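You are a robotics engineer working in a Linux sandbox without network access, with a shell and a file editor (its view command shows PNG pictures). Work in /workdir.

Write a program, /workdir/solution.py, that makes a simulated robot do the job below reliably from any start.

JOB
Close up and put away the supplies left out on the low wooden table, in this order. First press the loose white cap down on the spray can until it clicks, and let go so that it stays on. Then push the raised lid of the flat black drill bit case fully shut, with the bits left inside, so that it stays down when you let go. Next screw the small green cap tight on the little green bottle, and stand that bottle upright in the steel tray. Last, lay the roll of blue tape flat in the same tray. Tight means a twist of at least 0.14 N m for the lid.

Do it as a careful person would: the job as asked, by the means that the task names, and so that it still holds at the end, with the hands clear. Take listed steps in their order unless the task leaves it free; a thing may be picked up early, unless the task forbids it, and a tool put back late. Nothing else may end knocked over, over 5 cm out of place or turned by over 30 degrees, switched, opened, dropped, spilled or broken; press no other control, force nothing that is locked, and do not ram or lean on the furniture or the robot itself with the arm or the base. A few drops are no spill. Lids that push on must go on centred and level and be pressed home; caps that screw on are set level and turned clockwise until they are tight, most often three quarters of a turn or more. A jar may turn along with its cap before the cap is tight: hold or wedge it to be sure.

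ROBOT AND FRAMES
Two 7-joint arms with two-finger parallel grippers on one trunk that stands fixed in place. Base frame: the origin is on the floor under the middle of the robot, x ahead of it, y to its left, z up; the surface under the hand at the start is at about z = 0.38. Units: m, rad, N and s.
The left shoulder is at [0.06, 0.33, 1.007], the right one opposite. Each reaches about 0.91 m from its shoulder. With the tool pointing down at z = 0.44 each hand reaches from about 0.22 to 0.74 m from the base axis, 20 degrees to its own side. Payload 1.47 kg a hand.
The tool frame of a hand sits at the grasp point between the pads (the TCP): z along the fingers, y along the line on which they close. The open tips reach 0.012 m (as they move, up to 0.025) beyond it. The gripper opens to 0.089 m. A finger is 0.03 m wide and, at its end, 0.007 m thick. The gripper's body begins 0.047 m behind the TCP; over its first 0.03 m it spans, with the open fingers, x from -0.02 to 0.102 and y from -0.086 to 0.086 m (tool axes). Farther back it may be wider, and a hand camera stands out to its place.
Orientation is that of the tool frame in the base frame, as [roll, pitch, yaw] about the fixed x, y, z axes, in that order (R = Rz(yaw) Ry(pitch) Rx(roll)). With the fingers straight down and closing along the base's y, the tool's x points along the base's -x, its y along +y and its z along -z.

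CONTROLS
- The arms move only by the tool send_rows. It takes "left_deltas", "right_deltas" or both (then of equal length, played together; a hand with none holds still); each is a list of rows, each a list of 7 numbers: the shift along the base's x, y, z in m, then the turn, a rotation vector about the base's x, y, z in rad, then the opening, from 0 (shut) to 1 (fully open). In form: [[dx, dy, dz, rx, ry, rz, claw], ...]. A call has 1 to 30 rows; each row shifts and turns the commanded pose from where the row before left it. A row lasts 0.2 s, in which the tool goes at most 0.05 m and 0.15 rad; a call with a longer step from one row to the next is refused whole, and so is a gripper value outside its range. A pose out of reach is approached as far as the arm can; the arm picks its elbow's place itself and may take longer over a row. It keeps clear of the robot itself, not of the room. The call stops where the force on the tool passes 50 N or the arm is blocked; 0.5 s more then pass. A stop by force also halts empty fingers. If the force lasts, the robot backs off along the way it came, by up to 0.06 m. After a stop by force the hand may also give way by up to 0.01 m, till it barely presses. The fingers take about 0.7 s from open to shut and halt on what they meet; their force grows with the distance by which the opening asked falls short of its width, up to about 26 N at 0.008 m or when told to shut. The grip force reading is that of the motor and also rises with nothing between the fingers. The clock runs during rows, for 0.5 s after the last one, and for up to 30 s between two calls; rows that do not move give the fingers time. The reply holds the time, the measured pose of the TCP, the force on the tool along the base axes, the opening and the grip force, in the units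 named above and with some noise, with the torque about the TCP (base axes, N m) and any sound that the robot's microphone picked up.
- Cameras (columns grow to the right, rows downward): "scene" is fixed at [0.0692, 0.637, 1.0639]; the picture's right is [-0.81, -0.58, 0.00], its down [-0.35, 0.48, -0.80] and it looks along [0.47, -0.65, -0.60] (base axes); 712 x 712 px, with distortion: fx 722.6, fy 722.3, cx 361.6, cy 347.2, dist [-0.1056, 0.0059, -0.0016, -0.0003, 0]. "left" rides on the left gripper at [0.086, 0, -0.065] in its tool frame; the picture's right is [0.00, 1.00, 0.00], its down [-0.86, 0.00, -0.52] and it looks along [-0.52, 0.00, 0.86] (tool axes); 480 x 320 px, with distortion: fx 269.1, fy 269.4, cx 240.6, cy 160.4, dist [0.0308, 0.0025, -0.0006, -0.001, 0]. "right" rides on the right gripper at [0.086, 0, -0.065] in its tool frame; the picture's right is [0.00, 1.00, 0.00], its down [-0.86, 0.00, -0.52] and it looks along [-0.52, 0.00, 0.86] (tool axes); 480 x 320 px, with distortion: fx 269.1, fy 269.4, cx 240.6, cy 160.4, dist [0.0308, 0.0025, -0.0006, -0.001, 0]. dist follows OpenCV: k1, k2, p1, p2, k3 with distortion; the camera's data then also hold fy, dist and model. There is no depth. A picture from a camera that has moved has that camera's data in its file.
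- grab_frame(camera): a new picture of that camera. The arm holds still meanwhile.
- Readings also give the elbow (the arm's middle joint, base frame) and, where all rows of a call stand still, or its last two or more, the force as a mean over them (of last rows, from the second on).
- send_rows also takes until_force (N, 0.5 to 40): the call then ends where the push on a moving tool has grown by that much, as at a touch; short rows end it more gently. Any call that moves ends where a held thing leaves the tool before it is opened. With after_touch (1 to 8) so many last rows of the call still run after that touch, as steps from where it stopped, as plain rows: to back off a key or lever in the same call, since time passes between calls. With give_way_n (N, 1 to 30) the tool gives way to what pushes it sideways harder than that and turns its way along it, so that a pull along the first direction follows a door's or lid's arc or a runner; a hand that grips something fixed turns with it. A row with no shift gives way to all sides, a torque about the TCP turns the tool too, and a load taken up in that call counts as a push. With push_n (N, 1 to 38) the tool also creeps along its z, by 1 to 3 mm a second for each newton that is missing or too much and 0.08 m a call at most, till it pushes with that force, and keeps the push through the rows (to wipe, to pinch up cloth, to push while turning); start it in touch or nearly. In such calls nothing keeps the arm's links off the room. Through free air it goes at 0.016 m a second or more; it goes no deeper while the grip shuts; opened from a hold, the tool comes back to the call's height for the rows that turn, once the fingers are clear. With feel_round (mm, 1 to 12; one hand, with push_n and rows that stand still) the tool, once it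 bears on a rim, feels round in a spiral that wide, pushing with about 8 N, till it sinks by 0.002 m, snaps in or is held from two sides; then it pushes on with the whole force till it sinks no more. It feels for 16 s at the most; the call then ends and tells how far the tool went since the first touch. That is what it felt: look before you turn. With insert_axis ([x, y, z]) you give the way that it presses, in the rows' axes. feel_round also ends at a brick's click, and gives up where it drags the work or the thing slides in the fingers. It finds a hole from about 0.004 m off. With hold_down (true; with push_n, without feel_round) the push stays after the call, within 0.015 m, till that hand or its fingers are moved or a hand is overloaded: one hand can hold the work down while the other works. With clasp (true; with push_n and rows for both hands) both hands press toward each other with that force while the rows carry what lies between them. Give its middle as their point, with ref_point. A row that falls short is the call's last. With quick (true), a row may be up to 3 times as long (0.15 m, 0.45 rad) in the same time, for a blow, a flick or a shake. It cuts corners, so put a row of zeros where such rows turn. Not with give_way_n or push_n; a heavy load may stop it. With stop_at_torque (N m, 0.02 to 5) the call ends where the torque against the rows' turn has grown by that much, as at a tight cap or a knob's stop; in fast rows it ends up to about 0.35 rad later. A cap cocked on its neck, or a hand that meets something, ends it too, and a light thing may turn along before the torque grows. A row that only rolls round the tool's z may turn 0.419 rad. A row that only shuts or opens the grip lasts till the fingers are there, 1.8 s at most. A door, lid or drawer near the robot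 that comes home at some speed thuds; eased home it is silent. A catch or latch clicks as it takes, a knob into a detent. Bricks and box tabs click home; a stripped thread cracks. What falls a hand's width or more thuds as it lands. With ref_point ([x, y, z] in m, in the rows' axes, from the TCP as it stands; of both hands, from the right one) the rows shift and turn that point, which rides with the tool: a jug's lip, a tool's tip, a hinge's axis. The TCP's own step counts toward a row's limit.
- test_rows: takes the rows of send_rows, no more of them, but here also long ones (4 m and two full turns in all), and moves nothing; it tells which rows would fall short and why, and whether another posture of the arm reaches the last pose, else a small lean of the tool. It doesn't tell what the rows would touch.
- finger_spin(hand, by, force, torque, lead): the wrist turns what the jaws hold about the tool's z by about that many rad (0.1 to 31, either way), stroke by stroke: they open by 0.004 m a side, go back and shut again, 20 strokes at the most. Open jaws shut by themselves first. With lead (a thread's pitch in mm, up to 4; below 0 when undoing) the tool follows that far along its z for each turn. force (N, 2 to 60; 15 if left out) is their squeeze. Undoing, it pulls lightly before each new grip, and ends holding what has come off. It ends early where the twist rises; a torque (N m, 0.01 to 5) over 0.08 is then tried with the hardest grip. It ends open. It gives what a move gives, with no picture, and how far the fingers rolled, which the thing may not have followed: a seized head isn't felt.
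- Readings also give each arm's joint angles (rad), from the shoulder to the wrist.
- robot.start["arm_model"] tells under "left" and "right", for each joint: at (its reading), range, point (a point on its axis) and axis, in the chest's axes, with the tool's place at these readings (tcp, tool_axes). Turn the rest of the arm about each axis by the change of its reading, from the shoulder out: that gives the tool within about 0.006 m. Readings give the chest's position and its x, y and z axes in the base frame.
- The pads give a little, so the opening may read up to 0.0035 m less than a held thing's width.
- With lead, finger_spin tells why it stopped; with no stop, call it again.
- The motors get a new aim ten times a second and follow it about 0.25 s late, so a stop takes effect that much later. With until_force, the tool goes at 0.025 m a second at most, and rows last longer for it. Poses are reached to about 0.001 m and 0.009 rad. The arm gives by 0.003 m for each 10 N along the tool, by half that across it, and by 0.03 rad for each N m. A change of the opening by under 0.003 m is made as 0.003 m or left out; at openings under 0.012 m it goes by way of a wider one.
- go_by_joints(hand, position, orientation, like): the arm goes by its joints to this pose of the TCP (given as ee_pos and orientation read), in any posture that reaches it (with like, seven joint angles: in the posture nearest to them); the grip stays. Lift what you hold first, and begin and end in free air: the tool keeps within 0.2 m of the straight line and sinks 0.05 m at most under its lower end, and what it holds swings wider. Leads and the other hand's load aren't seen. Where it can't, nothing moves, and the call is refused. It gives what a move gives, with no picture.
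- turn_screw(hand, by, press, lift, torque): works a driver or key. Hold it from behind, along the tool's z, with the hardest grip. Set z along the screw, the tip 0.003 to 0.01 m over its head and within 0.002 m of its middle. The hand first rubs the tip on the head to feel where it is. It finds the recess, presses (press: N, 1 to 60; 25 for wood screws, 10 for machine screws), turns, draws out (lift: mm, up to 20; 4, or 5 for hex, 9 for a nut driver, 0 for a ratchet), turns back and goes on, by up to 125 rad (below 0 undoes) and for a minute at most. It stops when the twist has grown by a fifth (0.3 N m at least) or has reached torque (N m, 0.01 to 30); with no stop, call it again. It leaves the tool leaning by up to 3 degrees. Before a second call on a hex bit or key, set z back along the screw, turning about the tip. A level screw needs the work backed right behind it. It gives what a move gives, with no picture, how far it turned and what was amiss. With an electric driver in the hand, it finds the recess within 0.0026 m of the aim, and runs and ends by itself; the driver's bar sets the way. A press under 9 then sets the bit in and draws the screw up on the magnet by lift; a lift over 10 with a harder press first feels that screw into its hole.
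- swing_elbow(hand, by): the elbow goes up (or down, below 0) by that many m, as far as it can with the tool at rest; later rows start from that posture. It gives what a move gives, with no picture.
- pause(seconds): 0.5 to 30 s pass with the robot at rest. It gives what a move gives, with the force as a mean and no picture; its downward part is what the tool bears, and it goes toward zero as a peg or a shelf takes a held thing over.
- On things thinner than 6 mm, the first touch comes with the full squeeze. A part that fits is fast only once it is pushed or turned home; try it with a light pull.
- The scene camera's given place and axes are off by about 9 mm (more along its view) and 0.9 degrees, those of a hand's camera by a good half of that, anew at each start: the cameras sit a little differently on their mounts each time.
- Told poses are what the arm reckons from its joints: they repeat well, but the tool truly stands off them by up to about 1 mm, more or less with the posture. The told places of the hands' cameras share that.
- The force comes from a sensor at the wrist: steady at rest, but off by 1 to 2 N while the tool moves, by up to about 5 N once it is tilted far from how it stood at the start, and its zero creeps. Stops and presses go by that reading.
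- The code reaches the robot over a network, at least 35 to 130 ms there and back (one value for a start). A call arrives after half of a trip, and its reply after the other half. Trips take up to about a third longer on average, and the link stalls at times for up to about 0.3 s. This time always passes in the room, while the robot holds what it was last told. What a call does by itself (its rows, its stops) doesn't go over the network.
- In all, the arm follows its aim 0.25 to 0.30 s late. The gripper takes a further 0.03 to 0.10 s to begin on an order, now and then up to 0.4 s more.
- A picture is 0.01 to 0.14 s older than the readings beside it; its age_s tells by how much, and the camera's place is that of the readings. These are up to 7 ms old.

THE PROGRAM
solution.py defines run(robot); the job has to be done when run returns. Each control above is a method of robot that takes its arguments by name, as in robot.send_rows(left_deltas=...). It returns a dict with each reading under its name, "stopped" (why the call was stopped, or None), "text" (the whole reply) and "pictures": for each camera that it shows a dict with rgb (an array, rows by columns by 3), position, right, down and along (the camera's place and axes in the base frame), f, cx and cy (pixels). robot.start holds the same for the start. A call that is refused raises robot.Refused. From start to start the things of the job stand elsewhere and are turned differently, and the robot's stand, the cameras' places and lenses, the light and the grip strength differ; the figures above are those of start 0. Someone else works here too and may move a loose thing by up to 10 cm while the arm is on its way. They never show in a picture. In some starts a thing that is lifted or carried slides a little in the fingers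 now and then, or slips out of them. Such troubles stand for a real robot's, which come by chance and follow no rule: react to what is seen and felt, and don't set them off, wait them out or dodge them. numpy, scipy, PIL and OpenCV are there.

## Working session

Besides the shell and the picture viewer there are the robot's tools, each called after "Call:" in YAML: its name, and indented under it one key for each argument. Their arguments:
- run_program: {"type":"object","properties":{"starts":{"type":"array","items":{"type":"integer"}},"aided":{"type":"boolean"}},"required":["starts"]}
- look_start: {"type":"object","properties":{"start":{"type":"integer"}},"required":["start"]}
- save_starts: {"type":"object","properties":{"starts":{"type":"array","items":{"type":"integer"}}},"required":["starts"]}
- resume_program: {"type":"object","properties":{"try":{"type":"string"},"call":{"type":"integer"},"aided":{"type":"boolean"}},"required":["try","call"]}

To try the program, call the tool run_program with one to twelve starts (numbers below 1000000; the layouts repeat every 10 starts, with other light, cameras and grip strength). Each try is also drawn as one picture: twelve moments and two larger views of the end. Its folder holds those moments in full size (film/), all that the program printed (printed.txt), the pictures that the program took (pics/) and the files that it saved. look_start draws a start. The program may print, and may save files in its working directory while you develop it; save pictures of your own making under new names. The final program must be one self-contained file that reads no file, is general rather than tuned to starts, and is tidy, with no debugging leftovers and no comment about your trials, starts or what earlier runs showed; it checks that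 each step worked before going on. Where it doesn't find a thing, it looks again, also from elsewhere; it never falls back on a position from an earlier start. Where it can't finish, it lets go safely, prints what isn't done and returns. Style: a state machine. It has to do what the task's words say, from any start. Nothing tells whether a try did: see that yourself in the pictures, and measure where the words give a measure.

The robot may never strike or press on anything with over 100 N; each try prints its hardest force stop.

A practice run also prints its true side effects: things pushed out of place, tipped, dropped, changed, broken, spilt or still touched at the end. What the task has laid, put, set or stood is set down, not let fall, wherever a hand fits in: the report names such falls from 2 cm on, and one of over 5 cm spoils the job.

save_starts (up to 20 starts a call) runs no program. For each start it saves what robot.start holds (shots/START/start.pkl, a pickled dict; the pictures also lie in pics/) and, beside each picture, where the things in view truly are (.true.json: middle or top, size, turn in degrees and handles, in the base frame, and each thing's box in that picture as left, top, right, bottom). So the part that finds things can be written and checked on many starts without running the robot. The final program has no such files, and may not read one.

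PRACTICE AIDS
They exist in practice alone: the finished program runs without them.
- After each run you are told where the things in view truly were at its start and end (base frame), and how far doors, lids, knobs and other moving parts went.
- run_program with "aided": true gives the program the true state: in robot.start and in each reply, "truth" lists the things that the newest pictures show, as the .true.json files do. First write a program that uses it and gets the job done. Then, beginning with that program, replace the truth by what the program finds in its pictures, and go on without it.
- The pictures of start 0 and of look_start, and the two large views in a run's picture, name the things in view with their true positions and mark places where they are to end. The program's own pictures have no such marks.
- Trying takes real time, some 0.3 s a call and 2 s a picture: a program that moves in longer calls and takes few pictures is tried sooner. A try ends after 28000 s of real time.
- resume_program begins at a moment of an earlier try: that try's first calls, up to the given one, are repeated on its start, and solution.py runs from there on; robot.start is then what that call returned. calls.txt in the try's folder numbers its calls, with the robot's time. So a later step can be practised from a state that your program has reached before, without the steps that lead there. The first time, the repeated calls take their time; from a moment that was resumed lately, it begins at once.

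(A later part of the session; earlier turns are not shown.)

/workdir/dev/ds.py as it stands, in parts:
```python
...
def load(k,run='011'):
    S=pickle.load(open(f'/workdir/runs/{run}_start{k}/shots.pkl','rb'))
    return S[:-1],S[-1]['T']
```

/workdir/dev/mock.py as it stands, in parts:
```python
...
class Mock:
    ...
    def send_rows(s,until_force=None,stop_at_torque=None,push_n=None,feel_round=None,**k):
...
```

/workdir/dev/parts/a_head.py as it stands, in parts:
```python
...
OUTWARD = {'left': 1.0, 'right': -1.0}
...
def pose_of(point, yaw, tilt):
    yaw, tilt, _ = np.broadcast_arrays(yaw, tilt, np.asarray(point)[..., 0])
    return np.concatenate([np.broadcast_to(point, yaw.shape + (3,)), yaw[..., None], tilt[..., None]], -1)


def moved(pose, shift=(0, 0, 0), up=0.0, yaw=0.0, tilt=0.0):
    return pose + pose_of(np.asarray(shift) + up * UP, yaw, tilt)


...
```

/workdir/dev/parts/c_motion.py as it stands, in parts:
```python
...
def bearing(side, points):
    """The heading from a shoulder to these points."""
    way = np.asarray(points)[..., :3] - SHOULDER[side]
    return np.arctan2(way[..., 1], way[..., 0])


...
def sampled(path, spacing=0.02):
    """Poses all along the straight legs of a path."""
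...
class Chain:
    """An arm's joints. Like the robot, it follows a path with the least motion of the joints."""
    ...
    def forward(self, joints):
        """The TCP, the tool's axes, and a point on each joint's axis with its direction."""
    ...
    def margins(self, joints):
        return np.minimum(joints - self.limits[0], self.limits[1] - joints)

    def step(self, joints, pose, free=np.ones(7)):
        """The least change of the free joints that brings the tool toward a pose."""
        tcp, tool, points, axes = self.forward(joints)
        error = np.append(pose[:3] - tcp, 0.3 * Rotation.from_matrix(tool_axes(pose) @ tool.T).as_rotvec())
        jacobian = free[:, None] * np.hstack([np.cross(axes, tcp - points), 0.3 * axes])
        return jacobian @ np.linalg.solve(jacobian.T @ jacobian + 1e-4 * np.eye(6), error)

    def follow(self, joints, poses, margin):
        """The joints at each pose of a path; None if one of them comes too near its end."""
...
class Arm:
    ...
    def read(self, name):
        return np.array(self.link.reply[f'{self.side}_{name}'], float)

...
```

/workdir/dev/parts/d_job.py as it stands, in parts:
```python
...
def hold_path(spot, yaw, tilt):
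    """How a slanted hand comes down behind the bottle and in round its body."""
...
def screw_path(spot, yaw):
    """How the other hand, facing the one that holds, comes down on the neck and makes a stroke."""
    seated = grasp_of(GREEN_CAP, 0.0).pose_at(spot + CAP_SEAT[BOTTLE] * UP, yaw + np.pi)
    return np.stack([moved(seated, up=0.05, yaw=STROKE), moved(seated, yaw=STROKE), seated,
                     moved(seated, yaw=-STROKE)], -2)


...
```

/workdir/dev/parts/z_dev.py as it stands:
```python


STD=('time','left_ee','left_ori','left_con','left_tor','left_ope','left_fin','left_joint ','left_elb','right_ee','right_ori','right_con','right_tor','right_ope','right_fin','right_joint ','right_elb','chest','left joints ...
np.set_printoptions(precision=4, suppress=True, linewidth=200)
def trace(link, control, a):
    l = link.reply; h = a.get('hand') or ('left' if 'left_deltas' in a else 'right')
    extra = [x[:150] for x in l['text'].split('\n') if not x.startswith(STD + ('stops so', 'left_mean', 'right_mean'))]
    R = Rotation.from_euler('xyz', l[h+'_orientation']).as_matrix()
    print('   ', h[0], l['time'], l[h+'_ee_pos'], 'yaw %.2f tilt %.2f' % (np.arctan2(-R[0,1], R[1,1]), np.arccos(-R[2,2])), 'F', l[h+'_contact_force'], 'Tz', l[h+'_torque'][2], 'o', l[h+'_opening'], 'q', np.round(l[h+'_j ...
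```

```bash
cd /workdir; cat dev/mock.py; cat dev/ds.py dev/geo.py dev/mont.py; ls runs; ls runs/018_start27
```

```text
"""kinematic mock for planner tests"""
import numpy as np, pickle, sys, io, contextlib, copy, time, importlib.util, os
from scipy.spatial.transform import Rotation as Rot
sys.path.insert(0,'/workdir/dev')
src=''.join(open('/workdir/dev/parts/'+f).read() for f in('a_head.py','b_truth.py','c_motion.py','d_job.py','z_dev.py')).replace("pickle.dump(self.shots, open('shots.pkl', 'wb'))","pass")
open('/tmp/mocksol.py','w').write(src) if __name__=='__main__' else None
sys.path.insert(0,'/tmp'); import mocksol as S
from ds import load
A=-0.579; n=np.array([np.cos(A),np.sin(A)]); t=np.array([-n[1],n[0]])
LAY=[load(k) for k in range(10)]
LAY=[(T,{s['cam']:s['pose'] for s in Sh if s['tag']=='start'}) for Sh,T in LAY]
SIZE={'spray can':(.033,.179),'wcap':(.033,.051),'empty oil bottle':(.022,.128),'gcap':(.014,.016),'insulating tape':(.031,.019)}
class Refused(Exception): pass
def layout(seed):
    rng=np.random.default_rng(seed); T,poses=copy.deepcopy(LAY[seed%10])
    if seed<10: return T,poses
    piv=np.array(T['drill bit case lid']['pivot'][:2]); wall=0.614+(piv-[0.538,0.06])@n
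    def put(nm,s,d): T[nm]['centre'][:2]=list(n*(wall-d)+t*(piv@t+s))
    def ok():
        r=S.Room(); sg=S.Sight.__new__(S.Sight); sg.room=r; sg.T={}; sg.first=False; sg.note(list(T.values())); sg.survey([])
        for nm in (S.CAN,S.WHITE_CAP,S.BOTTLE,S.GREEN_CAP,S.TAPE):
            p=r.things[nm].at
            if r.free_radius(p[None],[nm])[0]<S.RADIUS[nm]+0.015: return False
            if not(0.055<wall-p[:2]@n<0.40 and (p[:2]-piv)@t<0.23): return False
        tr=r.things[S.TRAY]; pts=tr.at+S.grid([-.08,-.04,0,.04,.08],[-.055,0,.055],[0])@S.turned(tr.yaw).T
        return r.free_radius(pts,[S.TRAY]).min()>-0.012 and min(b.distance(pts+[0,0,.01]).min() for b in S.blocks_of(r.things[S.CASE]))>0.01 and 0.1<wall-tr.at[:2]@n<0.40
    T0=copy.deepcopy(T)
    while True:
        T.update(copy.deepcopy(T0))
        if seed%20<10:
            put('spray can',rng.uniform(-.43,-.03),rng.uniform(.06,.21)); put('empty oil bottle',rng.uniform(.03,.23),rng.uniform(.06,.17))
            put('insulating tape',rng.uniform(-.08,.06),rng.uniform(.29,.39)); put('parts tray',rng.uniform(-.23,-.1),rng.uniform(.19,.39)); T['parts tray']['yaw']=rng.uniform(-180,180)
        else:
            nm=rng.choice(list(SIZE)+['parts tray']); a=rng.uniform(0,6.28); T[nm]['centre'][:2]=list(np.array(T[nm]['centre'][:2])+rng.uniform(.04,.1)*np.array([np.cos(a),np.sin(a)]))
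        with contextlib.redirect_stdout(io.StringIO()):
            if ok(): return T,poses
class Mock:
    Refused=Refused
    def __init__(s,seed):
        s.T,poses=layout(seed); s.cmd={h:[np.array(poses[h][0]),poses[h][1]] for h in('left','right')}; s.open={h:.0888 for h in s.cmd}; s.held={h:None for h in s.cmd}; s.t=0; s.calls=0
        s.model=pickle.load(open(f'/workdir/shots/{seed%10}/start.pkl','rb'))['arm_model']; s.chain={h:S.Chain(s.model[h],[0,0,1.007]) for h in s.cmd}; s.q={h:s.chain[h].rest.copy() for h in s.cmd}; s.cmd={h:[s.chain[h].tcp,np.diag([-1,1,-1.])] for h in s.cmd}
        s.thread=0; s.twist=0; s.F={h:0 for h in s.cmd}; s.pen={h:0 for h in s.cmd}; s.snapped=False
        s.start=s.reply(); s.start['truth']=s.truth(); s.start['pictures']={}; s.start['arm_model']=s.model; s.start['chest position']=[0,0,1.007]
    def truth(s): return copy.deepcopy(list(s.T.values()))
    def reply(s,text='',stopped=None):
        r=dict(text=text,stopped=stopped,time=round(s.t,1))
        for h,(p,R) in s.cmd.items():
            r.update({h+'_ee_pos':(p+[0,0,s.pen[h]]).round(4).tolist(),h+'_orientation':Rot.from_matrix(R).as_euler('xyz').round(3).tolist(),h+'_contact_force':[0,0,s.pen[h]*1700],h+'_torque':[0,0,s.twist],h+'_opening':s.open[h],h+'_joint angles':s.q[h].round(3).tolist()})
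        return r
    def grab_frame(s,camera): return dict(pictures={camera:None},truth=s.truth())
    def go_by_joints(s,hand,position,orientation,like):
        c=s.chain[hand]; dev=max(np.linalg.norm(c.forward(q)[0]-position) for q in np.linspace(s.q[hand],like,9))
        if dev>0.03: print('  setback (note) swing dev %.3f'%dev)
        s.q[hand]=np.array(like); s.cmd[hand]=[np.array(position),Rot.from_euler('xyz',orientation).as_matrix()]; s.t+=2; return s.reply()
    def test_rows(s,**k): return dict(text='ok')
    def foot(s,nm): return np.array([*s.T[nm]['centre'][:2],s.T[nm]['foot_top_z'][0]])
    def setfoot(s,nm,f):
        H=SIZE[nm][1]; s.T[nm]['centre']=[f[0],f[1],f[2]+H/2]; s.T[nm]['foot_top_z']=[f[2],f[2]+H]
    def support(s,nm,f):
        if nm=='wcap' and S.apart(f,s.foot('spray can'))<.01: return .527
        if nm=='gcap' and S.apart(f,s.foot('empty oil bottle'))<.01: return .498
        return .384 if S.apart(f,s.T['parts tray']['centre'])<.06 else .38
    def send_rows(s,until_force=None,stop_at_torque=None,push_n=None,feel_round=None,**k):
        (key,rows),=k.items(); h=key[:-7]; s.calls+=1; s.t+=.5; text=''
        for r in rows:
            assert np.linalg.norm(r[:3])<=.05 and np.linalg.norm(r[3:6])<=.15 and 0<=r[6]<=1,r
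            s.t+=.2; p,R=s.cmd[h]; p=p+r[:3]; R=Rot.from_rotvec(r[3:6]).as_matrix()@R; s.cmd[h]=[p,R]; w=r[6]*.0888
            c=s.chain[h]
            for fr in (.25,.33,.5,1,1):
                x,Q,P,A=c.forward(s.q[h]); e=np.append(p-x,.3*Rot.from_matrix(R@Q.T).as_rotvec())*fr; J=np.hstack([np.cross(A,x-P),.3*A])
                s.q[h]=s.q[h]+J@np.linalg.solve(J.T@J+1e-4*np.eye(6),e)
            if c.margins(s.q[h]).min()<0: print('  LIMIT setback',h,s.q[h]); s.q[h]=np.clip(s.q[h],*c.limits)
            if s.held[h] and w>s.open[h]: s.held[h]=None; s.twist=0
            if not s.held[h]:
                s.open[h]=w
                if w==0:
                    for nm,(rad,H) in SIZE.items():
                        f=s.foot(nm); tip=p+.018*R[:,2]
                        if S.apart(tip,f)<.012 and f[2]<tip[2]<f[2]+H:
                            s.held[h]=(nm,(f-p)@R); s.open[h]=.022 if nm=='empty oil bottle' and tip[2]-f[2]>.1 else 2*rad
                            if nm=='empty oil bottle' and tip[2]-f[2]>.1 and s.thread>0: s.open[h]=.028
                            if nm=='empty oil bottle' or nm=='gcap' and s.thread>0 and s.held['right']: 
                                if s.thread>0 and h=='left' and s.held['right']: continue
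                            if nm=='gcap' and s.thread>0 and not s.held['right']: s.held[h]=('empty oil bottle',(s.foot('empty oil bottle')-p)@R)
                    if s.held['right'] and h=='left' and S.apart(p,s.foot('gcap'))<.005 and s.foot('gcap')[2]>.49: s.held[h]=('gcap',(s.foot('gcap')-p)@R); s.open[h]=.028
            pen=0
            if s.held[h]:
                nm,off=s.held[h]; f=p+R@off; z=s.support(nm,f); pen=max(0,z-f[2]); f[2]+=pen
                if nm=='gcap' and z>.49 and f[2]<.5 and r[5]<-.02:
                    s.thread-=r[5]; s.twist=max(0,(s.thread-4.1)*.4); pen=0
                    if stop_at_torque and s.twist>stop_at_torque: return s.reply('stopped','torque')
                if nm=='empty oil bottle' and s.thread>0: s.setfoot('gcap',f+[0,0,.116])
                s.setfoot(nm,f)
                if nm=='wcap' and z>.5 and pen>.007 and not s.snapped: s.snapped=True; text='heard: snap'
            elif w==0 and S.apart(p,s.T['drill bit case']['centre'])<.065:
                low=p[2]+.0243*R[2,2]-.015*abs(R[2,0]); pen=max(0,.4055-low)
                if pen: s.T['drill bit case lid']['now']=0
            s.pen[h]=pen
            if pen and until_force: s.cmd[h][0]=p+[0,0,pen]; s.pen[h]=0; return s.reply('stopped',"row's line")
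        return s.reply(text)
def one(seed):
    o=io.StringIO(); t0=time.process_time()
    with contextlib.redirect_stdout(o):
        m=Mock(seed)
        try: S.run(m)
        except BaseException:
            import traceback; print(traceback.format_exc())
    txt=o.getvalue(); open(f'/tmp/mock{seed}.txt','w').write(txt)
    L=txt.split('\n'); costs=[l.split('cost')[1].split()[0]+('r'+l.split()[-1] if 'rank' in l else '') for l in L if ' cost ' in l]
    return f"{seed} {'DONE' if 'job is done' in txt else 'FAIL'} t={m.t:.0f} calls={m.calls} cpu={time.process_time()-t0:.0f} {' '.join(costs)} "+' | '.join(l.strip() for l in L if 'setback' in l)[:200]+(txt[-500:] if 'Traceback' in txt else '')
if __name__=='__main__':
    from multiprocessing import Pool
    with Pool(2) as p:
        for r in p.imap(one,range(int(sys.argv[1]),int(sys.argv[2]))): print(r,flush=True)
import pickle, numpy as np, cv2, sys
sys.path.insert(0,'/workdir/dev')
from mont import mont
np.set_printoptions(precision=4,suppress=True,linewidth=200)
def load(k,run='011'):
    S=pickle.load(open(f'/workdir/runs/{run}_start{k}/shots.pkl','rb'))
    return S[:-1],S[-1]['T']
import numpy as np, cv2
def proj(pic,P):
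    P=np.asarray(P,float); d=P-np.array(pic['position'])
    x=d@np.array(pic['right']); y=d@np.array(pic['down']); z=d@np.array(pic['along'])
    x=x/z; y=y/z; k1,k2,p1,p2,k3=pic['dist']; r2=x*x+y*y; g=1+k1*r2+k2*r2*r2+k3*r2**3
    xd=x*g+2*p1*x*y+p2*(r2+2*x*x); yd=y*g+p1*(r2+2*y*y)+2*p2*x*y
    return np.stack([pic['f']*xd+pic['cx'],pic['fy']*yd+pic['cy']],-1)
def rect(pic,o,ex,ey,nx,ny,step):
    i,j=np.meshgrid(np.arange(nx),np.arange(ny))
    P=o+i[...,None]*step*np.array(ex)+j[...,None]*step*np.array(ey)
    uv=proj(pic,P).astype(np.float32)
    return cv2.remap(pic['rgb'][...,::-1].copy(),uv[...,0],uv[...,1],cv2.INTER_LINEAR)
import cv2, numpy as np, sys, glob, os
def mont(ims, cols=3, out='/workdir/pics/m0.png', labels=None):
    h=max(i.shape[0] for i in ims); w=max(i.shape[1] for i in ims)
    rows=(len(ims)+cols-1)//cols
    M=np.zeros((rows*h,cols*w,3),np.uint8)
    for k,i in enumerate(ims):
        if i.ndim==2: i=cv2.cvtColor(i,cv2.COLOR_GRAY2BGR)
        y,x=k//cols*h,k%cols*w
        M[y:y+i.shape[0],x:x+i.shape[1]]=i
        if labels: cv2.putText(M,str(labels[k]),(x+3,y+14),0,0.45,(0,255,255),1)
    cv2.imwrite(out,M)
if __name__=='__main__':
    cols=int(sys.argv[1]); fs=sys.argv[2:]
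    mont([cv2.imread(f) for f in fs],cols,labels=[os.path.basename(f)[:-4] for f in fs])
002_start1
003_start5
004_start5
005_start5
006_start8
007_start5
008_start5
009_start5
010_start5
011_start0
011_start1
011_start10
011_start11
011_start2
011_start3
011_start4
011_start5
011_start6
011_start7
011_start8
011_start9
012_start0
013_start5
014_start5
015_start0
015_start1
015_start2
015_start3
015_start4
015_start6
015_start7
015_start8
015_start9
016_start8
017_start0
017_start10
018_start20
018_start22
018_start23
018_start24
018_start27
018_start28
018_start29
calls.txt
film
film.png
log.txt
pics
printed.txt
shots.pkl
solution.py
```

```bash
cd /workdir/dev; cat > t5.py <<'E'
import re,sys,pickle,numpy as np,glob,types
src=''.join(open('/workdir/dev/parts/'+f).read() for f in('a_head.py','c_motion.py'))
S=types.ModuleType('S'); sys.modules['S']=S; exec(src,S.__dict__)
np.set_printoptions(precision=3,suppress=True,linewidth=200)
st=pickle.load(open('/workdir/shots/0/start.pkl','rb'))
C={h[0]:S.Chain(st['arm_model'][h],[0,0,1.007]) for h in('left','right')}
def skel(h,q):
    x,R,P,A=C[h].forward(q)
    e=P[4]-A[4]*((P[4]-P[3])@A[4])
    return dict(upper=np.linspace(P[0],P[2],5),elbow=np.linspace(P[2],e,3),fore=np.linspace(e,P[4],8),wrist=np.linspace(P[4],x-0.247*R[:,2],3),flange=np.linspace(x-0.247*R[:,2],x-0.14*R[:,2],4),hand=np.linspace(x-0.14*R[:,2],x-0.06*R[:,2],3))
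for d in sorted(glob.glob('/workdir/runs/018_start*')+glob.glob('/workdir/runs/017_start*')):
    q={}; out=[]
    for n,l in enumerate(open(d+'/log.txt')):
        m=re.match(r'\s+([lr]) [\d.]+ (\[.*?\]) yaw (\S+) tilt (\S+).* q (\[.*?\])(.*)',l)
        if not m: continue
        h=m[1]; j=np.array(eval(m[5])); pose=np.array([*eval(m[2]),float(m[3]),float(m[4])])
        best=None
        for sg in (1,-1):
            jj=j.copy(); p=pose*[1,1,1,1,sg]
            for _ in range(4): jj=jj+C[h].step(jj,p)
            if best is None or np.abs(jj-j).max()<np.abs(best-j).max(): best=jj
        q[h]=best
        if len(q)==2:
            a,b=skel('l',q['l']),skel('r',q['r'])
            ds=sorted((np.linalg.norm(a[i][:,None]-b[k],axis=-1).min(),i,k) for i in a for k in b)
            out.append((ds[0][0],n+1,[(round(x,3),i,k) for x,i,k in ds[:4]],'BLOCK' if 'other arm' in m[6] else ''))
    print(d[-11:])
    for o in [o for o in out if o[3]][:3]+sorted(o for o in out if not o[3])[:1]: print('  ',o[1],o[3],' '.join('%.3f %s-%s;'%x for x in o[2]))
E
python3 t5.py
```

```text
/017_start0
   8  0.487 fore-elbow; 0.487 fore-fore; 0.493 flange-fore; 0.493 wrist-fore;
017_start10
   14  0.469 hand-hand; 0.469 flange-flange; 0.469 flange-hand; 0.469 hand-flange;
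018_start20
   138  0.112 hand-hand; 0.134 hand-flange; 0.161 fore-fore; 0.162 wrist-fore;
018_start22
   127  0.113 hand-hand; 0.135 hand-flange; 0.165 fore-fore; 0.165 wrist-fore;
018_start23
   141  0.111 hand-hand; 0.131 fore-fore; 0.131 wrist-fore; 0.132 hand-flange;
018_start24
   117  0.102 fore-fore; 0.102 wrist-fore; 0.106 hand-hand; 0.117 fore-elbow;
018_start27
   102 BLOCK 0.124 hand-hand; 0.141 hand-flange; 0.143 fore-fore; 0.143 wrist-fore;
   114 BLOCK 0.138 hand-hand; 0.140 elbow-elbow; 0.140 elbow-fore; 0.140 upper-elbow;
   121 BLOCK 0.138 hand-hand; 0.140 elbow-elbow; 0.140 elbow-fore; 0.140 upper-elbow;
   255  0.112 hand-hand; 0.134 hand-flange; 0.178 flange-hand; 0.180 flange-flange;
018_start28
   148 BLOCK 0.157 fore-fore; 0.157 wrist-fore; 0.157 hand-fore; 0.157 hand-wrist;
   152 BLOCK 0.155 fore-fore; 0.155 wrist-fore; 0.157 hand-fore; 0.157 hand-wrist;
   156 BLOCK 0.158 hand-fore; 0.158 hand-wrist; 0.158 fore-fore; 0.159 wrist-fore;
   142  0.106 hand-hand; 0.123 fore-fore; 0.123 hand-flange; 0.125 wrist-fore;
018_start29
   133  0.106 hand-hand; 0.123 hand-flange; 0.135 fore-fore; 0.135 wrist-fore;
```

```bash
cd /workdir; ls runs/018_start27/film runs/018_start28/film; grep -n " hold \[" runs/018_start2*/log.txt | cut -c1-150; for s in 20 22 23 24 27 28 29; do grep -B1 "^fetch green" runs/018_start$s/log.txt | head -1 | cut -c1-200;  grep -A3 "^tighten" runs/018_start$s/log.txt | sed -n 3p | cut -c1-200; done
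```

```text
runs/018_start27/film:
00_0s.png
01_24s.png
02_51s.png
03_72s.png
04_94s.png
05_117s.png
06_146s.png
07_181s.png
08_230s.png
09_270s.png
10_334s.png
11_402s.png

runs/018_start28/film:
00_0s.png
01_21s.png
02_32s.png
03_48s.png
04_67s.png
05_83s.png
06_95s.png
07_114s.png
08_137s.png
09_161s.png
10_182s.png
11_210s.png
runs/018_start20/log.txt:56:    hold [ 0.46   -0.136   0.38    0.0016  0.96  ] cost 1.02 rank 4
runs/018_start20/log.txt:58:    hold [ 0.46   -0.116   0.38    0.0413  0.96  ] cost 1.02 rank 5
runs/018_start20/log.txt:82:    hold [ 0.459  -0.115   0.38    0.0442  0.96  ] cost 1.04 rank 1
runs/018_start22/log.txt:55:    hold [ 0.47   -0.12    0.38   -0.1266  0.96  ] cost 1.42 rank 0
runs/018_start22/log.txt:79:    hold [ 0.47   -0.12    0.38   -0.1266  0.96  ] cost 1.42 rank 0
runs/018_start23/log.txt:56:    hold [0.44   0.089  0.38   0.3842 0.96  ] cost 1.04 rank 1
runs/018_start23/log.txt:81:    hold [0.438 0.09  0.38  0.388 0.96 ] cost 1.05 rank 0
runs/018_start24/log.txt:59:    hold [0.44   0.085  0.38   0.5294 0.87  ] cost 3.01 rank 2
runs/018_start24/log.txt:84:    hold [0.439  0.086  0.38   0.5319 0.87  ] cost 3.00 rank 0
runs/018_start27/log.txt:55:    hold [ 0.46   -0.004   0.38    0.2338  0.96  ] cost 1.52 rank 4
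runs/018_start27/log.txt:79:    hold [ 0.459 -0.002  0.38   0.238  0.96 ] cost 1.56 rank 2
runs/018_start27/log.txt:195:    hold [ 0.459 -0.002  0.38   0.238  0.96 ] cost 3.51 rank 2
runs/018_start27/log.txt:199:    hold [ 0.459 -0.002  0.38   0.238  0.96 ] cost 3.51 rank 2
runs/018_start28/log.txt:57:    hold [ 0.44   -0.13    0.38   -0.2655  0.87  ] cost 2.12 rank 0
runs/018_start28/log.txt:85:    hold [ 0.44   -0.13    0.38   -0.2655  0.87  ] cost 2.12 rank 0
runs/018_start29/log.txt:57:    hold [ 0.44   -0.001   0.38    0.2636  0.87  ] cost 2.41 rank 15
runs/018_start29/log.txt:82:    hold [ 0.44   -0.001   0.38    0.2636  0.87  ] cost 2.41 rank 0
    r 112.9 [0.4485, -0.1155, 0.4546] yaw 0.05 tilt 0.96 F [-1.2, 0.2, 2.2] Tz -0.01 o 0.0436 q [1.2, 1.5, -0.3, 1.9, -2.3, 0.8, 0.4]
    l 139.2 [0.4589, -0.1148, 0.5257] yaw 2.79 tilt 0.01 F [-0.5, 1.1, -0.1] Tz 0.03 o 0.0272 q [0.6, 1.3, 0.3, 1.4, -0.5, 0.5, 0.8]
    r 120.3 [0.4594, -0.118, 0.4543] yaw -0.13 tilt 0.96 F [0.3, -0.1, 0.2] Tz 0.02 o 0.0432 q [1.3, 1.5, -0.4, 1.8, -2.1, 0.7, 0.4]
    l 146.0 [0.4712, -0.1185, 0.5262] yaw -2.87 tilt 0.00 F [0.4, -0.7, 0.3] Tz -0.01 o 0.0274 q [0.7, 1.3, 0.2, 1.3, -0.3, 0.5, 1.3]
    r 128.5 [0.4291, 0.0864, 0.4544] yaw 0.39 tilt 0.96 F [1.4, 0.4, 0.0] Tz 0.08 o 0.0435 q [1.3, 1.5, -0.3, 1.5, -2.3, 0.7, 0.1]
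    l 152.2 [0.436, 0.0894, 0.5258] yaw -2.35 tilt 0.01 F [0.4, -0.4, -0.1] Tz -0.01 o 0.0272 q [0.8, 1.1, -0.1, 2.0, 0.8, 0.1, 0.7]
    r 117.8 [0.4312, 0.0814, 0.4556] yaw 0.53 tilt 0.87 F [0.3, 0.1, 0.0] Tz 0.01 o 0.0433 q [1.0, 1.4, -0.1, 1.6, -2.7, 0.7, -0.0]
    l 141.7 [0.4389, 0.0852, 0.5265] yaw -2.21 tilt 0.00 F [0.6, 0.0, 0.2] Tz 0.0 o 0.0277 q [0.8, 1.1, -0.1, 2.0, 0.8, 0.1, 0.9]
    r 118.7 [0.4488, -0.004, 0.4548] yaw 0.23 tilt 0.96 F [0.5, -1.0, 0.4] Tz 0.13 o 0.0425 q [1.3, 1.5, -0.3, 1.7, -2.3, 0.7, 0.3]
    l 275.6 [0.4588, -0.0017, 0.526] yaw -2.50 tilt 0.00 F [-0.2, -0.2, 0.1] Tz 0.01 o 0.0271 q [0.7, 1.1, -0.0, 1.8, 0.1, 0.2, 1.2]
    r 128.1 [0.4314, -0.1283, 0.4554] yaw -0.27 tilt 0.87 F [1.6, -0.9, -0.2] Tz 0.08 o 0.0437 q [1.0, 1.4, -0.2, 1.9, -2.1, 0.8, 0.2]
    l 155.8 [0.4425, -0.1296, 0.5267] yaw -3.01 tilt 0.00 F [0.6, 0.9, -0.1] Tz 0.0 o 0.0273 q [0.6, 1.3, 0.3, 1.4, -0.6, 0.5, 1.3]
    r 115.5 [0.4302, -0.0036, 0.4553] yaw 0.27 tilt 0.87 F [1.2, -0.2, 0.5] Tz 0.06 o 0.0424 q [1.2, 1.4, -0.2, 1.7, -2.4, 0.7, 0.2]
    l 141.5 [0.439, 0.0003, 0.527] yaw -2.48 tilt 0.00 F [0.1, -0.8, 0.4] Tz -0.01 o 0.0272 q [0.8, 1.1, -0.0, 1.8, 0.2, 0.2, 1.2]
```

View /workdir/runs/018_start28/film.png

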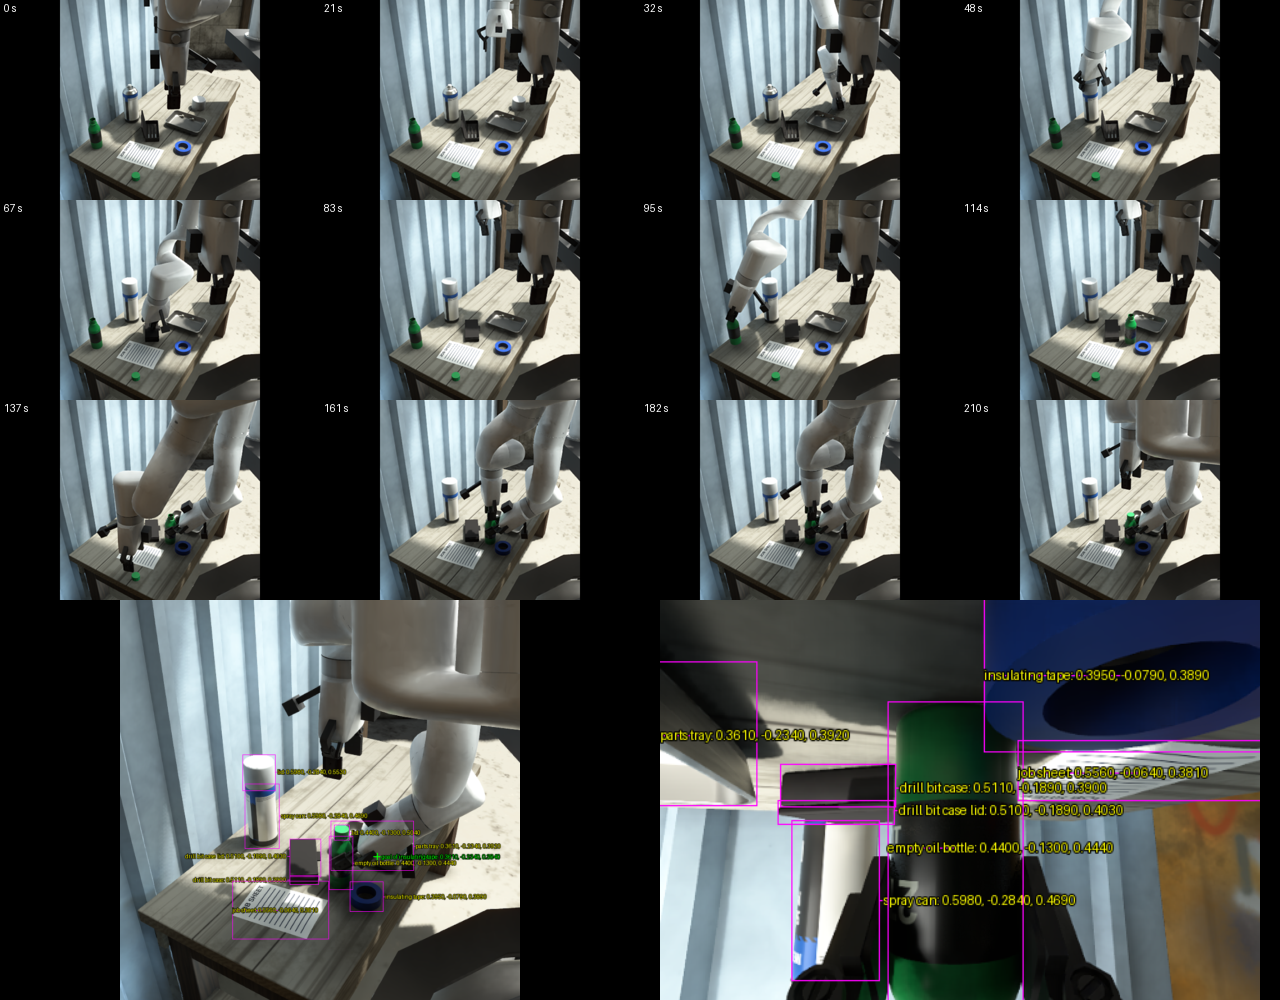

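```bash
cd /workdir/dev; cat > t6.py <<'E'
exec(open('t5.py').read().split('for d in')[0])
def show(tag,ql,pl,qr,pr):
    print(tag)
    for h,q,p in(('l',ql,pl),('r',qr,pr)):
        q=np.array(q,float)
        for _ in range(5): q=q+C[h].step(q,np.array(p))
        x,R,P,A=C[h].forward(q); e=P[4]-A[4]*((P[4]-P[3])@A[4])
        print(' ',h,q,'P2',P[2],'elbow',P[3],'e',e,'wrist',P[4],'flange',P[6],'A5',A[5])
show('24 pass',[0.8,1.1,-0.1,2.0,0.8,0.1,0.9],[0.4389,0.0852,0.5265,-2.21,0],[1.0,1.4,-0.1,1.6,-2.7,0.7,0],[0.4312,0.0814,0.4556,.53,.87])
show('27 block',[0.8,1.1,-0.1,1.8,0.4,0.3,1.1],[0.4603,-0.0021,0.537,-2.5,0],[1.3,1.5,-0.3,1.7,-2.3,0.7,0.3],[0.4488,-0.004,0.4548,.23,.96])
show('27 block2',[0.8,1.6,-0.2,1.1,0.3,0.5,2.6],[0.5385,-0.0248,0.4359,-1.03,0],[1.3,1.5,-0.3,1.7,-2.3,0.7,0.3],[0.4488,-0.004,0.4548,.23,.96])
show('28 block',[0.1,1.4,1.1,1.5,-1.4,1.1,1.1],[0.4415,-0.1301,0.6522,2.67,0],[1.0,1.4,-0.2,1.9,-2.1,0.8,0.2],[0.4314,-0.1283,0.4554,-.27,.87])
show('20 pass',[0.6,1.3,0.3,1.4,-0.5,0.5,0.8],[0.4589,-0.1148,0.5257,2.79,0],[1.2,1.5,-0.3,1.9,-2.3,0.8,0.4],[0.4485,-0.1155,0.4546,.05,.96])
E
python3 t6.py; sed -n 143,149p ../runs/018_start28/log.txt | cut -c1-200;  sed -n 96,103p ../runs/018_start27/log.txt | cut -c1-200; sed -n 112,118p ../runs/018_start24/log.txt | cut -c1-200
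```

```text
24 pass
  l [ 0.797  1.058 -0.11   1.99   0.786  0.136  0.893] P2 [0.238 0.147 1.151] elbow [0.26  0.133 1.105] e [0.317 0.08  1.113] wrist [0.363 0.082 0.773] flange [0.439 0.085 0.676] A5 [-0.039  0.999  0.   ]
  r [ 1.009  1.417 -0.077  1.584 -2.673  0.71   0.006] P2 [ 0.214 -0.085  1.052] elbow [ 0.222 -0.08   1.   ] e [ 0.263 -0.015  1.011] wrist [0.311 0.011 0.673] flange [0.332 0.023 0.552] A5 [ 0.509 -0.861  0.004]
27 block
  l [ 0.835  1.098 -0.109  1.789  0.366  0.275  1.073] P2 [0.235 0.137 1.14 ] elbow [0.255 0.123 1.094] e [0.307 0.068 1.114] wrist [0.391 0.03  0.784] flange [ 0.46  -0.002  0.687] A5 [0.418 0.908 0.   ]
  r [ 1.287  1.49  -0.334  1.681 -2.317  0.706  0.295] P2 [ 0.142 -0.05   1.031] elbow [ 0.159 -0.051  0.981] e [0.184 0.023 0.98 ] wrist [ 0.288 -0.019  0.656] flange [ 0.329 -0.032  0.541] A5 [ 0.381 -0.894  0.238]
27 block2
  l [ 0.756  1.597 -0.155  1.064  0.327  0.503  2.583] P2 [0.273 0.129 0.999] elbow [0.278 0.136 0.947] e [0.324 0.085 0.983] wrist [0.471 0.01  0.683] flange [ 0.539 -0.025  0.586] A5 [0.454 0.891 0.   ]
  r [ 1.287  1.49  -0.334  1.681 -2.317  0.706  0.295] P2 [ 0.142 -0.05   1.031] elbow [ 0.159 -0.051  0.981] e [0.184 0.023 0.98 ] wrist [ 0.288 -0.019  0.656] flange [ 0.329 -0.032  0.541] A5 [ 0.381 -0.894  0.238]
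28 block
  l [ 0.086  1.406  1.11   1.525 -1.365  1.126  1.054] P2 [0.348 0.305 1.055] elbow [0.348 0.258 1.032] e [0.424 0.255 1.046] wrist [ 0.438 -0.054  0.899] flange [ 0.441 -0.13   0.802] A5 [0.999 0.046 0.   ]
  r [ 0.992  1.367 -0.155  1.864 -2.05   0.765  0.193] P2 [ 0.217 -0.09   1.066] elbow [ 0.229 -0.085  1.015] e [ 0.275 -0.023  1.009] wrist [ 0.3   -0.077  0.671] flange [ 0.321 -0.098  0.552] A5 [-0.143 -0.979  0.146]
20 pass
  l [ 0.611  1.311  0.264  1.366 -0.52   0.534  0.787] P2 [0.292 0.168 1.082] elbow [0.295 0.149 1.033] e [0.354 0.112 1.067] wrist [ 0.427 -0.046  0.772] flange [ 0.459 -0.115  0.676] A5 [0.908 0.419 0.   ]
  r [ 1.199  1.468 -0.31   1.872 -2.33   0.815  0.43 ] P2 [ 0.166 -0.058  1.037] elbow [ 0.183 -0.059  0.987] e [0.217 0.009 0.973] wrist [ 0.285 -0.092  0.653] flange [ 0.326 -0.122  0.541] A5 [ 0.284 -0.896  0.342]
    l 195.3 [0.4417, -0.1309, 0.5241] yaw 2.72 tilt 0.01 F [0.5, 0.1, 0.1] Tz 0.2 o 0.0273 q [0.6, 1.3, 0.4, 1.3, -0.7, 0.6, 0.8]
    l 196.2 [0.4417, -0.131, 0.5241] yaw 2.68 tilt 0.01 F [0.7, 0.2, 0.2] Tz 0.22 o 0.0273 q [0.6, 1.4, 0.4, 1.3, -0.7, 0.6, 0.8]
    screwed 4.61 twist 0.23 holder -0.18
    l 197.3 [0.4416, -0.131, 0.5241] yaw 2.67 tilt 0.01 F [1.0, 0.2, 0.2] Tz -0.01 o 0.0403 q [0.6, 1.4, 0.4, 1.3, -0.7, 0.6, 0.8]
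    l 198.5 [0.4418, -0.1304, 0.5946] yaw 2.67 tilt 0.01 F [1.0, 0.5, 0.1] Tz -0.01 o 0.0403 q [0.5, 1.2, 0.4, 1.5, -0.7, 0.6, 0.8]
    l 200.7 [0.4415, -0.1301, 0.6522] yaw 2.67 tilt 0.00 F [1.1, 0.3, -0.1] Tz -0.02 o 0.0403 q [0.1, 1.4, 1.1, 1.5, -1.4, 1.1, 1.1] left hand out of reach, approached as far as the arm can: row 2 (ro
  setback: the left arm did not get through: out of reach
    l 137.5 [0.4606, -0.0016, 0.5767] yaw -2.50 tilt 0.00 F [0.1, 0.1, -0.2] Tz 0.0 o 0.0271 q [0.9, 1.0, -0.2, 1.9, 0.5, 0.3, 1.0]
    truth green cap [0.46, -0.001, 0.556] tilt 0
    in hand green cap change [ 0.001   0.0007 -0.0001] tilt 0
    l 138.7 [0.4626, -0.0022, 0.5446] yaw -2.50 tilt 0.00 F [-0.1, -0.1, 0.0] Tz 0.0 o 0.0271 q [0.8, 1.1, -0.1, 1.8, 0.4, 0.3, 1.0]
    l 139.6 [0.4618, -0.0021, 0.5447] yaw -2.50 tilt 0.00 F [0.2, 0.0, -0.2] Tz 0.0 o 0.0271 q [0.8, 1.1, -0.1, 1.8, 0.4, 0.3, 1.1]
    l 141.0 [0.4604, -0.0022, 0.537] yaw -2.50 tilt 0.00 F [-0.3, 0.0, 0.9] Tz 0.0 o 0.0271 q [0.8, 1.1, -0.1, 1.8, 0.4, 0.3, 1.1] stopped in row 4 (left hand): the force on the tool changed by as muc
    l 141.9 [0.4603, -0.0021, 0.537] yaw -2.50 tilt 0.00 F [-0.1, 0.1, 0.3] Tz 0.0 o 0.0271 q [0.8, 1.1, -0.1, 1.8, 0.4, 0.3, 1.1] stopped in row 2 (left hand): the arm was blocked (arm near the other
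    l 143.0 [0.4609, -0.0029, 0.5768] yaw -2.50 tilt 0.00 F [-0.2, -0.1, -0.3] Tz -0.01 o 0.0271 q [0.9, 1.0, -0.1, 1.9, 0.4, 0.3, 1.1]
    l 141.7 [0.4389, 0.0852, 0.5265] yaw -2.21 tilt 0.00 F [0.6, 0.0, 0.2] Tz 0.0 o 0.0277 q [0.8, 1.1, -0.1, 2.0, 0.8, 0.1, 0.9]
    l 143.9 [0.4385, 0.0856, 0.5257] yaw -3.01 tilt 0.00 F [-0.3, 1.8, 0.3] Tz 0.02 o 0.0277 q [0.7, 1.0, -0.0, 2.0, 0.4, 0.1, 0.4]
    screwed 0.80 twist 0.02 holder -0.03
    l 144.8 [0.4386, 0.0843, 0.5261] yaw -3.01 tilt 0.00 F [0.3, 0.3, 0.3] Tz 0.0 o 0.0398 q [0.7, 1.0, -0.0, 2.0, 0.4, 0.1, 0.4]
    l 147.0 [0.4386, 0.0847, 0.526] yaw -2.21 tilt 0.00 F [-0.2, 0.1, 0.3] Tz 0.0 o 0.0398 q [0.8, 1.1, -0.1, 2.0, 0.8, 0.1, 0.9]
    l 148.2 [0.4386, 0.0845, 0.5261] yaw -2.21 tilt 0.00 F [-0.2, 0.0, 0.2] Tz -0.01 o 0.0277 q [0.8, 1.1, -0.1, 2.0, 0.8, 0.1, 0.9]
    l 150.3 [0.4385, 0.0857, 0.526] yaw -3.01 tilt 0.00 F [-1.4, 2.2, 0.0] Tz 0.02 o 0.0277 q [0.7, 1.0, -0.0, 2.0, 0.4, 0.1, 0.4]
```

```bash
cd /workdir/dev; grep -l feel_round ../runs/*/calls.txt; cat > t7.py <<'E'
import re,sys,pickle,numpy as np,glob,types
src=''.join(open('/workdir/dev/parts/'+f).read() for f in('a_head.py','c_motion.py','d_job.py'))
S=types.ModuleType('S'); sys.modules['S']=S; exec(src,S.__dict__)
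np.set_printoptions(precision=2,suppress=True,linewidth=200)
st=pickle.load(open('/workdir/shots/0/start.pkl','rb'))
C={h:S.Chain(st['arm_model'][h],[0,0,1.007]) for h in('left','right')}
def skel(h,q):
    x,R,P,A=C[h].forward(q); e=P[4]-A[4]*((P[4]-P[3])@A[4])
    return np.concatenate([np.linspace(P[0],P[2],5),np.linspace(P[3],e,2),np.linspace(e,P[4],8),[x-0.247*R[:,2]]])
def home(h,y,q3):
    out=S.OUTWARD[h]; p=np.array([.42,y,.76]); ah=S.bearing(h,p); pose=S.pose_of(p,ah+out*.55,-.2)
    j=np.array([-out*ah-0.3,0.3,0.5,2.4,-0.1,0.7,out*(pose[3]-ah)-3.0])
    for t in np.linspace(.5,q3,12):
        j[2]=t
        for _ in range(8): j+=np.clip(C[h].step(j,pose,np.arange(7)!=2),-.3,.3)
    return pose,j
if __name__=='__main__':
  for spot in ([.46,-.13,.38],[.46,0,.38],[.44,.09,.38]):
    spot=np.array(spot)
    for off in (-.75,-.45,-.15):
        yaw=S.bearing('right',spot)+off; hp=S.hold_path(spot,yaw,np.array(.92)); sp=S.screw_path(spot,yaw)
        for q3 in (.5,1.0,1.5,2.0):
            pose,j=home('right',-.22,q3); via=hp[0].copy(); 
            tr=C['right'].follow(j,S.sampled([pose,*hp],.01),0.0)
            pl,jl=home('left',.3,.5); tl=C['left'].follow(jl,S.sampled([pl,S.moved(sp[0],up=.06),*sp],.01),0)
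            if tr is None: print(spot[:2],off,q3,'home',j,'fail'); continue
            a=skel('right',tr[-1]); d=min(np.linalg.norm(a[:,None]-skel('left',q),axis=-1).min() for q in tl[-25:])
            print(spot[:2],off,q3,'home',j,'hold',tr[-1],'margin %.2f gap %.3f'%(min(C['right'].margins(q).min() for q in tr),d))
E
python3 t7.py
```

```text
[ 0.46 -0.13] -0.75 0.5 home [-0.26  0.25  0.5   2.43 -0.04  0.66 -2.62] hold [ 1.29  1.5  -0.43  1.78 -1.84  0.51  0.28] margin 0.44 gap 0.088
[ 0.46 -0.13] -0.75 1.0 home [-0.78  0.42  1.    2.42 -0.41  0.72 -2.34] hold [ 0.65  1.38  0.11  1.85 -2.18  1.06  0.01] margin 0.64 gap 0.041
[ 0.46 -0.13] -0.75 1.5 home [-1.17  1.37  1.5   2.32 -1.27  1.42 -1.78] hold [-0.07  1.65  0.61  1.93 -2.67  1.54 -0.45] margin 0.38 gap 0.117
[ 0.46 -0.13] -0.75 2.0 home [-0.96  2.49  2.    2.33 -1.92  2.46 -1.81] fail
[ 0.46 -0.13] -0.45 0.5 home [-0.26  0.25  0.5   2.43 -0.04  0.66 -2.62] hold [ 1.16  1.45 -0.31  1.89 -2.36  0.77  0.45] margin 0.42 gap 0.054
[ 0.46 -0.13] -0.45 1.0 home [-0.78  0.42  1.    2.42 -0.41  0.72 -2.34] hold [ 0.48  1.38  0.16  1.97 -2.61  1.17 -0.04] margin 0.44 gap 0.068
[ 0.46 -0.13] -0.45 1.5 home [-1.17  1.37  1.5   2.32 -1.27  1.42 -1.78] hold [-0.26  1.66  0.55  2.02 -3.04  1.41 -0.64] margin 0.01 gap 0.170
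[ 0.46 -0.13] -0.45 2.0 home [-0.96  2.49  2.    2.33 -1.92  2.46 -1.81] fail
[ 0.46 -0.13] -0.15 0.5 home [-0.26  0.25  0.5   2.43 -0.04  0.66 -2.62] fail
[ 0.46 -0.13] -0.15 1.0 home [-0.78  0.42  1.    2.42 -0.41  0.72 -2.34] fail
[ 0.46 -0.13] -0.15 1.5 home [-1.17  1.37  1.5   2.32 -1.27  1.42 -1.78] fail
[ 0.46 -0.13] -0.15 2.0 home [-0.96  2.49  2.    2.33 -1.92  2.46 -1.81] fail
[0.46 0.  ] -0.75 0.5 home [-0.26  0.25  0.5   2.43 -0.04  0.66 -2.62] hold [ 1.34  1.51 -0.4   1.58 -1.79  0.51  0.04] margin 0.44 gap 0.123
[0.46 0.  ] -0.75 1.0 home [-0.78  0.42  1.    2.42 -0.41  0.72 -2.34] hold [ 0.81  1.43  0.13  1.63 -2.16  0.98 -0.17] margin 0.63 gap 0.080
[0.46 0.  ] -0.75 1.5 home [-1.17  1.37  1.5   2.32 -1.27  1.42 -1.78] hold [ 0.18  1.7   0.68  1.71 -2.66  1.42 -0.59] margin 0.36 gap 0.133
[0.46 0.  ] -0.75 2.0 home [-0.96  2.49  2.    2.33 -1.92  2.46 -1.81] fail
[0.46 0.  ] -0.45 0.5 home [-0.26  0.25  0.5   2.43 -0.04  0.66 -2.62] hold [ 1.17  1.44 -0.25  1.69 -2.39  0.72  0.22] margin 0.44 gap 0.093
[0.46 0.  ] -0.45 1.0 home [-0.78  0.42  1.    2.42 -0.41  0.72 -2.34] hold [ 0.62  1.41  0.2   1.76 -2.61  1.04 -0.2 ] margin 0.44 gap 0.103
[0.46 0.  ] -0.45 1.5 home [-1.17  1.37  1.5   2.32 -1.27  1.42 -1.78] hold [-0.03  1.71  0.65  1.81 -3.    1.26 -0.76] margin 0.05 gap 0.176
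[0.46 0.  ] -0.45 2.0 home [-0.96  2.49  2.    2.33 -1.92  2.46 -1.81] fail
[0.46 0.  ] -0.15 0.5 home [-0.26  0.25  0.5   2.43 -0.04  0.66 -2.62] hold [ 0.92  1.39 -0.12  1.79 -2.88  0.92  0.16] margin 0.08 gap 0.063
[0.46 0.  ] -0.15 1.0 home [-0.78  0.42  1.    2.42 -0.41  0.72 -2.34] fail
[0.46 0.  ] -0.15 1.5 home [-1.17  1.37  1.5   2.32 -1.27  1.42 -1.78] fail
[0.46 0.  ] -0.15 2.0 home [-0.96  2.49  2.    2.33 -1.92  2.46 -1.81] fail
[0.44 0.09] -0.75 0.5 home [-0.26  0.25  0.5   2.43 -0.04  0.66 -2.62] hold [ 1.38  1.55 -0.38  1.41 -1.72  0.51 -0.14] margin 0.44 gap 0.123
[0.44 0.09] -0.75 1.0 home [-0.78  0.42  1.    2.42 -0.41  0.72 -2.34] hold [ 0.93  1.49  0.14  1.46 -2.12  0.92 -0.3 ] margin 0.57 gap 0.103
[0.44 0.09] -0.75 1.5 home [-1.17  1.37  1.5   2.32 -1.27  1.42 -1.78] hold [ 0.36  1.74  0.72  1.54 -2.64  1.33 -0.68] margin 0.32 gap 0.140
[0.44 0.09] -0.75 2.0 home [-0.96  2.49  2.    2.33 -1.92  2.46 -1.81] fail
[0.44 0.09] -0.45 0.5 home [-0.26  0.25  0.5   2.43 -0.04  0.66 -2.62] hold [ 1.21  1.47 -0.22  1.52 -2.38  0.66  0.07] margin 0.44 gap 0.114
[0.44 0.09] -0.45 1.0 home [-0.78  0.42  1.    2.42 -0.41  0.72 -2.34] hold [ 0.74  1.46  0.23  1.59 -2.59  0.94 -0.3 ] margin 0.46 gap 0.113
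[0.44 0.09] -0.45 1.5 home [-1.17  1.37  1.5   2.32 -1.27  1.42 -1.78] hold [ 0.15  1.76  0.71  1.64 -2.97  1.17 -0.84] margin 0.08 gap 0.175
[0.44 0.09] -0.45 2.0 home [-0.96  2.49  2.    2.33 -1.92  2.46 -1.81] fail
[0.44 0.09] -0.15 0.5 home [-0.26  0.25  0.5   2.43 -0.04  0.66 -2.62] hold [ 0.95  1.42 -0.05  1.62 -2.9   0.81  0.03] margin 0.14 gap 0.106
[0.44 0.09] -0.15 1.0 home [-0.78  0.42  1.    2.42 -0.41  0.72 -2.34] fail
[0.44 0.09] -0.15 1.5 home [-1.17  1.37  1.5   2.32 -1.27  1.42 -1.78] fail
[0.44 0.09] -0.15 2.0 home [-0.96  2.49  2.    2.33 -1.92  2.46 -1.81] fail
```

```bash
cd /workdir; head -5 runs/018_start27/calls.txt | cut -c1-200; grep -n " 13[5-9]\.\| 14[0-3]\." runs/018_start27/calls.txt | cut -c1-250; grep -l "feel_round" runs/*/solution.py | head -30 | tr '\n' ' '; grep -h -i "felt\|first touch" runs/*/printed.txt runs/*/log.txt 2>/dev/null | cut -c1-330 | head
```

```text
1 1.1 s send_rows
2 2.2 s go_by_joints
3 3.1 s send_rows
4 3.2 s grab_frame
5 5.9 s send_rows
104:104 137.5 s send_rows
105:105 137.6 s grab_frame
106:106 138.7 s send_rows
107:107 139.6 s send_rows
108:108 141.0 s send_rows
109:109 141.9 s send_rows
110:110 143.0 s send_rows
111:111 143.1 s grab_frame
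112:112 143.5 s test_rows
runs/010_start5/solution.py runs/013_start5/solution.py runs/014_start5/solution.py runs/015_start0/solution.py runs/015_start1/solution.py runs/015_start2/solution.py runs/015_start3/solution.py runs/015_start4/solution.py runs/015_start6/solution.py runs/015_start7/solution.py runs/015_start8/solution.py runs/015_start9/solution.py runs/018_start20/solution.py runs/018_start22/solution.py runs/018_start23/solution.py runs/018_start24/solution.py runs/018_start27/solution.py runs/018_start28/solution.py runs/018_start29/solution.py shift l t 119.1 [0.4406, -0.0877, 0.5269] [-3.138, 0.004, 1.456] F [0.0, -0.4, 0.3] T [0.0, 0.0, 0.0] o 0.0273 21.0 ['left_mean force: [-0.73, -0.1, 7.13]', 'right_mean force: [0.6, -0.02, 0.57]', 'the left tool went since the first touch: [-0.0014, 0.0029, -0.0093]', 'stopped in row 2 (left hand): it sank and bears again, or is
the left tool went since the first touch: [-0.0014, 0.0029, -0.0093]
## felt rel 81.0 byaw 104.0 z [0.498, 0.515] tcp [0.4406, -0.0877, 0.5269] 1.456 Fz 0.3 Tz 0.0 hTz 0.06 ['stopped in row 2 (left hand): it sank and bears again, or is']
    l 195.2 [0.4402, -0.0651, 0.5273] yaw -2.29 tilt 0.00 F [-1.5, 0.4, 7.9] Tz -0.02 o 0.0276 q [0.9, 1.2, -0.1, 1.6, 0.3, 0.4, 1.4] the left tool went since the first touch: [0.0, -0.0001, 0.0]
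    l 276.2 [0.501, 0.1081, 0.5288] yaw -2.75 tilt 0.02 F [-0.3, 0.4, 2.4] Tz 0.0 o 0.0277 q [0.7, 1.1, -0.2, 1.9, 0.6, 0.2, 0.4] the left tool went since the first touch: [-0.0005, -0.0024, -0.0087] stopped in row 2 (left hand): it sank and bears again, or is held from two sides; the commanded pose is now the measured one
```

```bash
cd /workdir; cat > solution.py <<'E'
import numpy as np
def show(tag,r):
    STD=('time','left_ori','left_tor','left_ope','left_fin','right_ee','right_ori','right_con','right_tor','right_ope','right_fin','chest','left joints','right joints')
    print('##',tag,' | '.join(x[:260] for x in r['text'].split('\n') if not x.startswith(STD)))
def run(robot):
    show('start',robot.start)
    z=[0]*6+[0]
    def S(tag,rows,**k):
        try: r=robot.send_rows(left_deltas=rows,**k); show(tag,r); return r
        except robot.Refused as e: print('refused',e)
    S('still',[z,z])
    S('push',[z,z],push_n=3)
    S('up',[[0,0,.002,0,0,0,0]])
    S('x-',[[-.001,0,0,0,0,0,0]],until_force=3)
    S('feel',[z,z],push_n=8,feel_round=4)
    S('up',[[0,0,.03,0,0,0,0]])
    try: show('swing',robot.swing_elbow(hand='left',by=-0.03))
    except robot.Refused as e: print(e)
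    S('down',[[0,0,-.005,0,0,0,0]]*8,until_force=3)
    S('feel',[z,z],push_n=8,feel_round=4)
E
```

```text
(no output)
```

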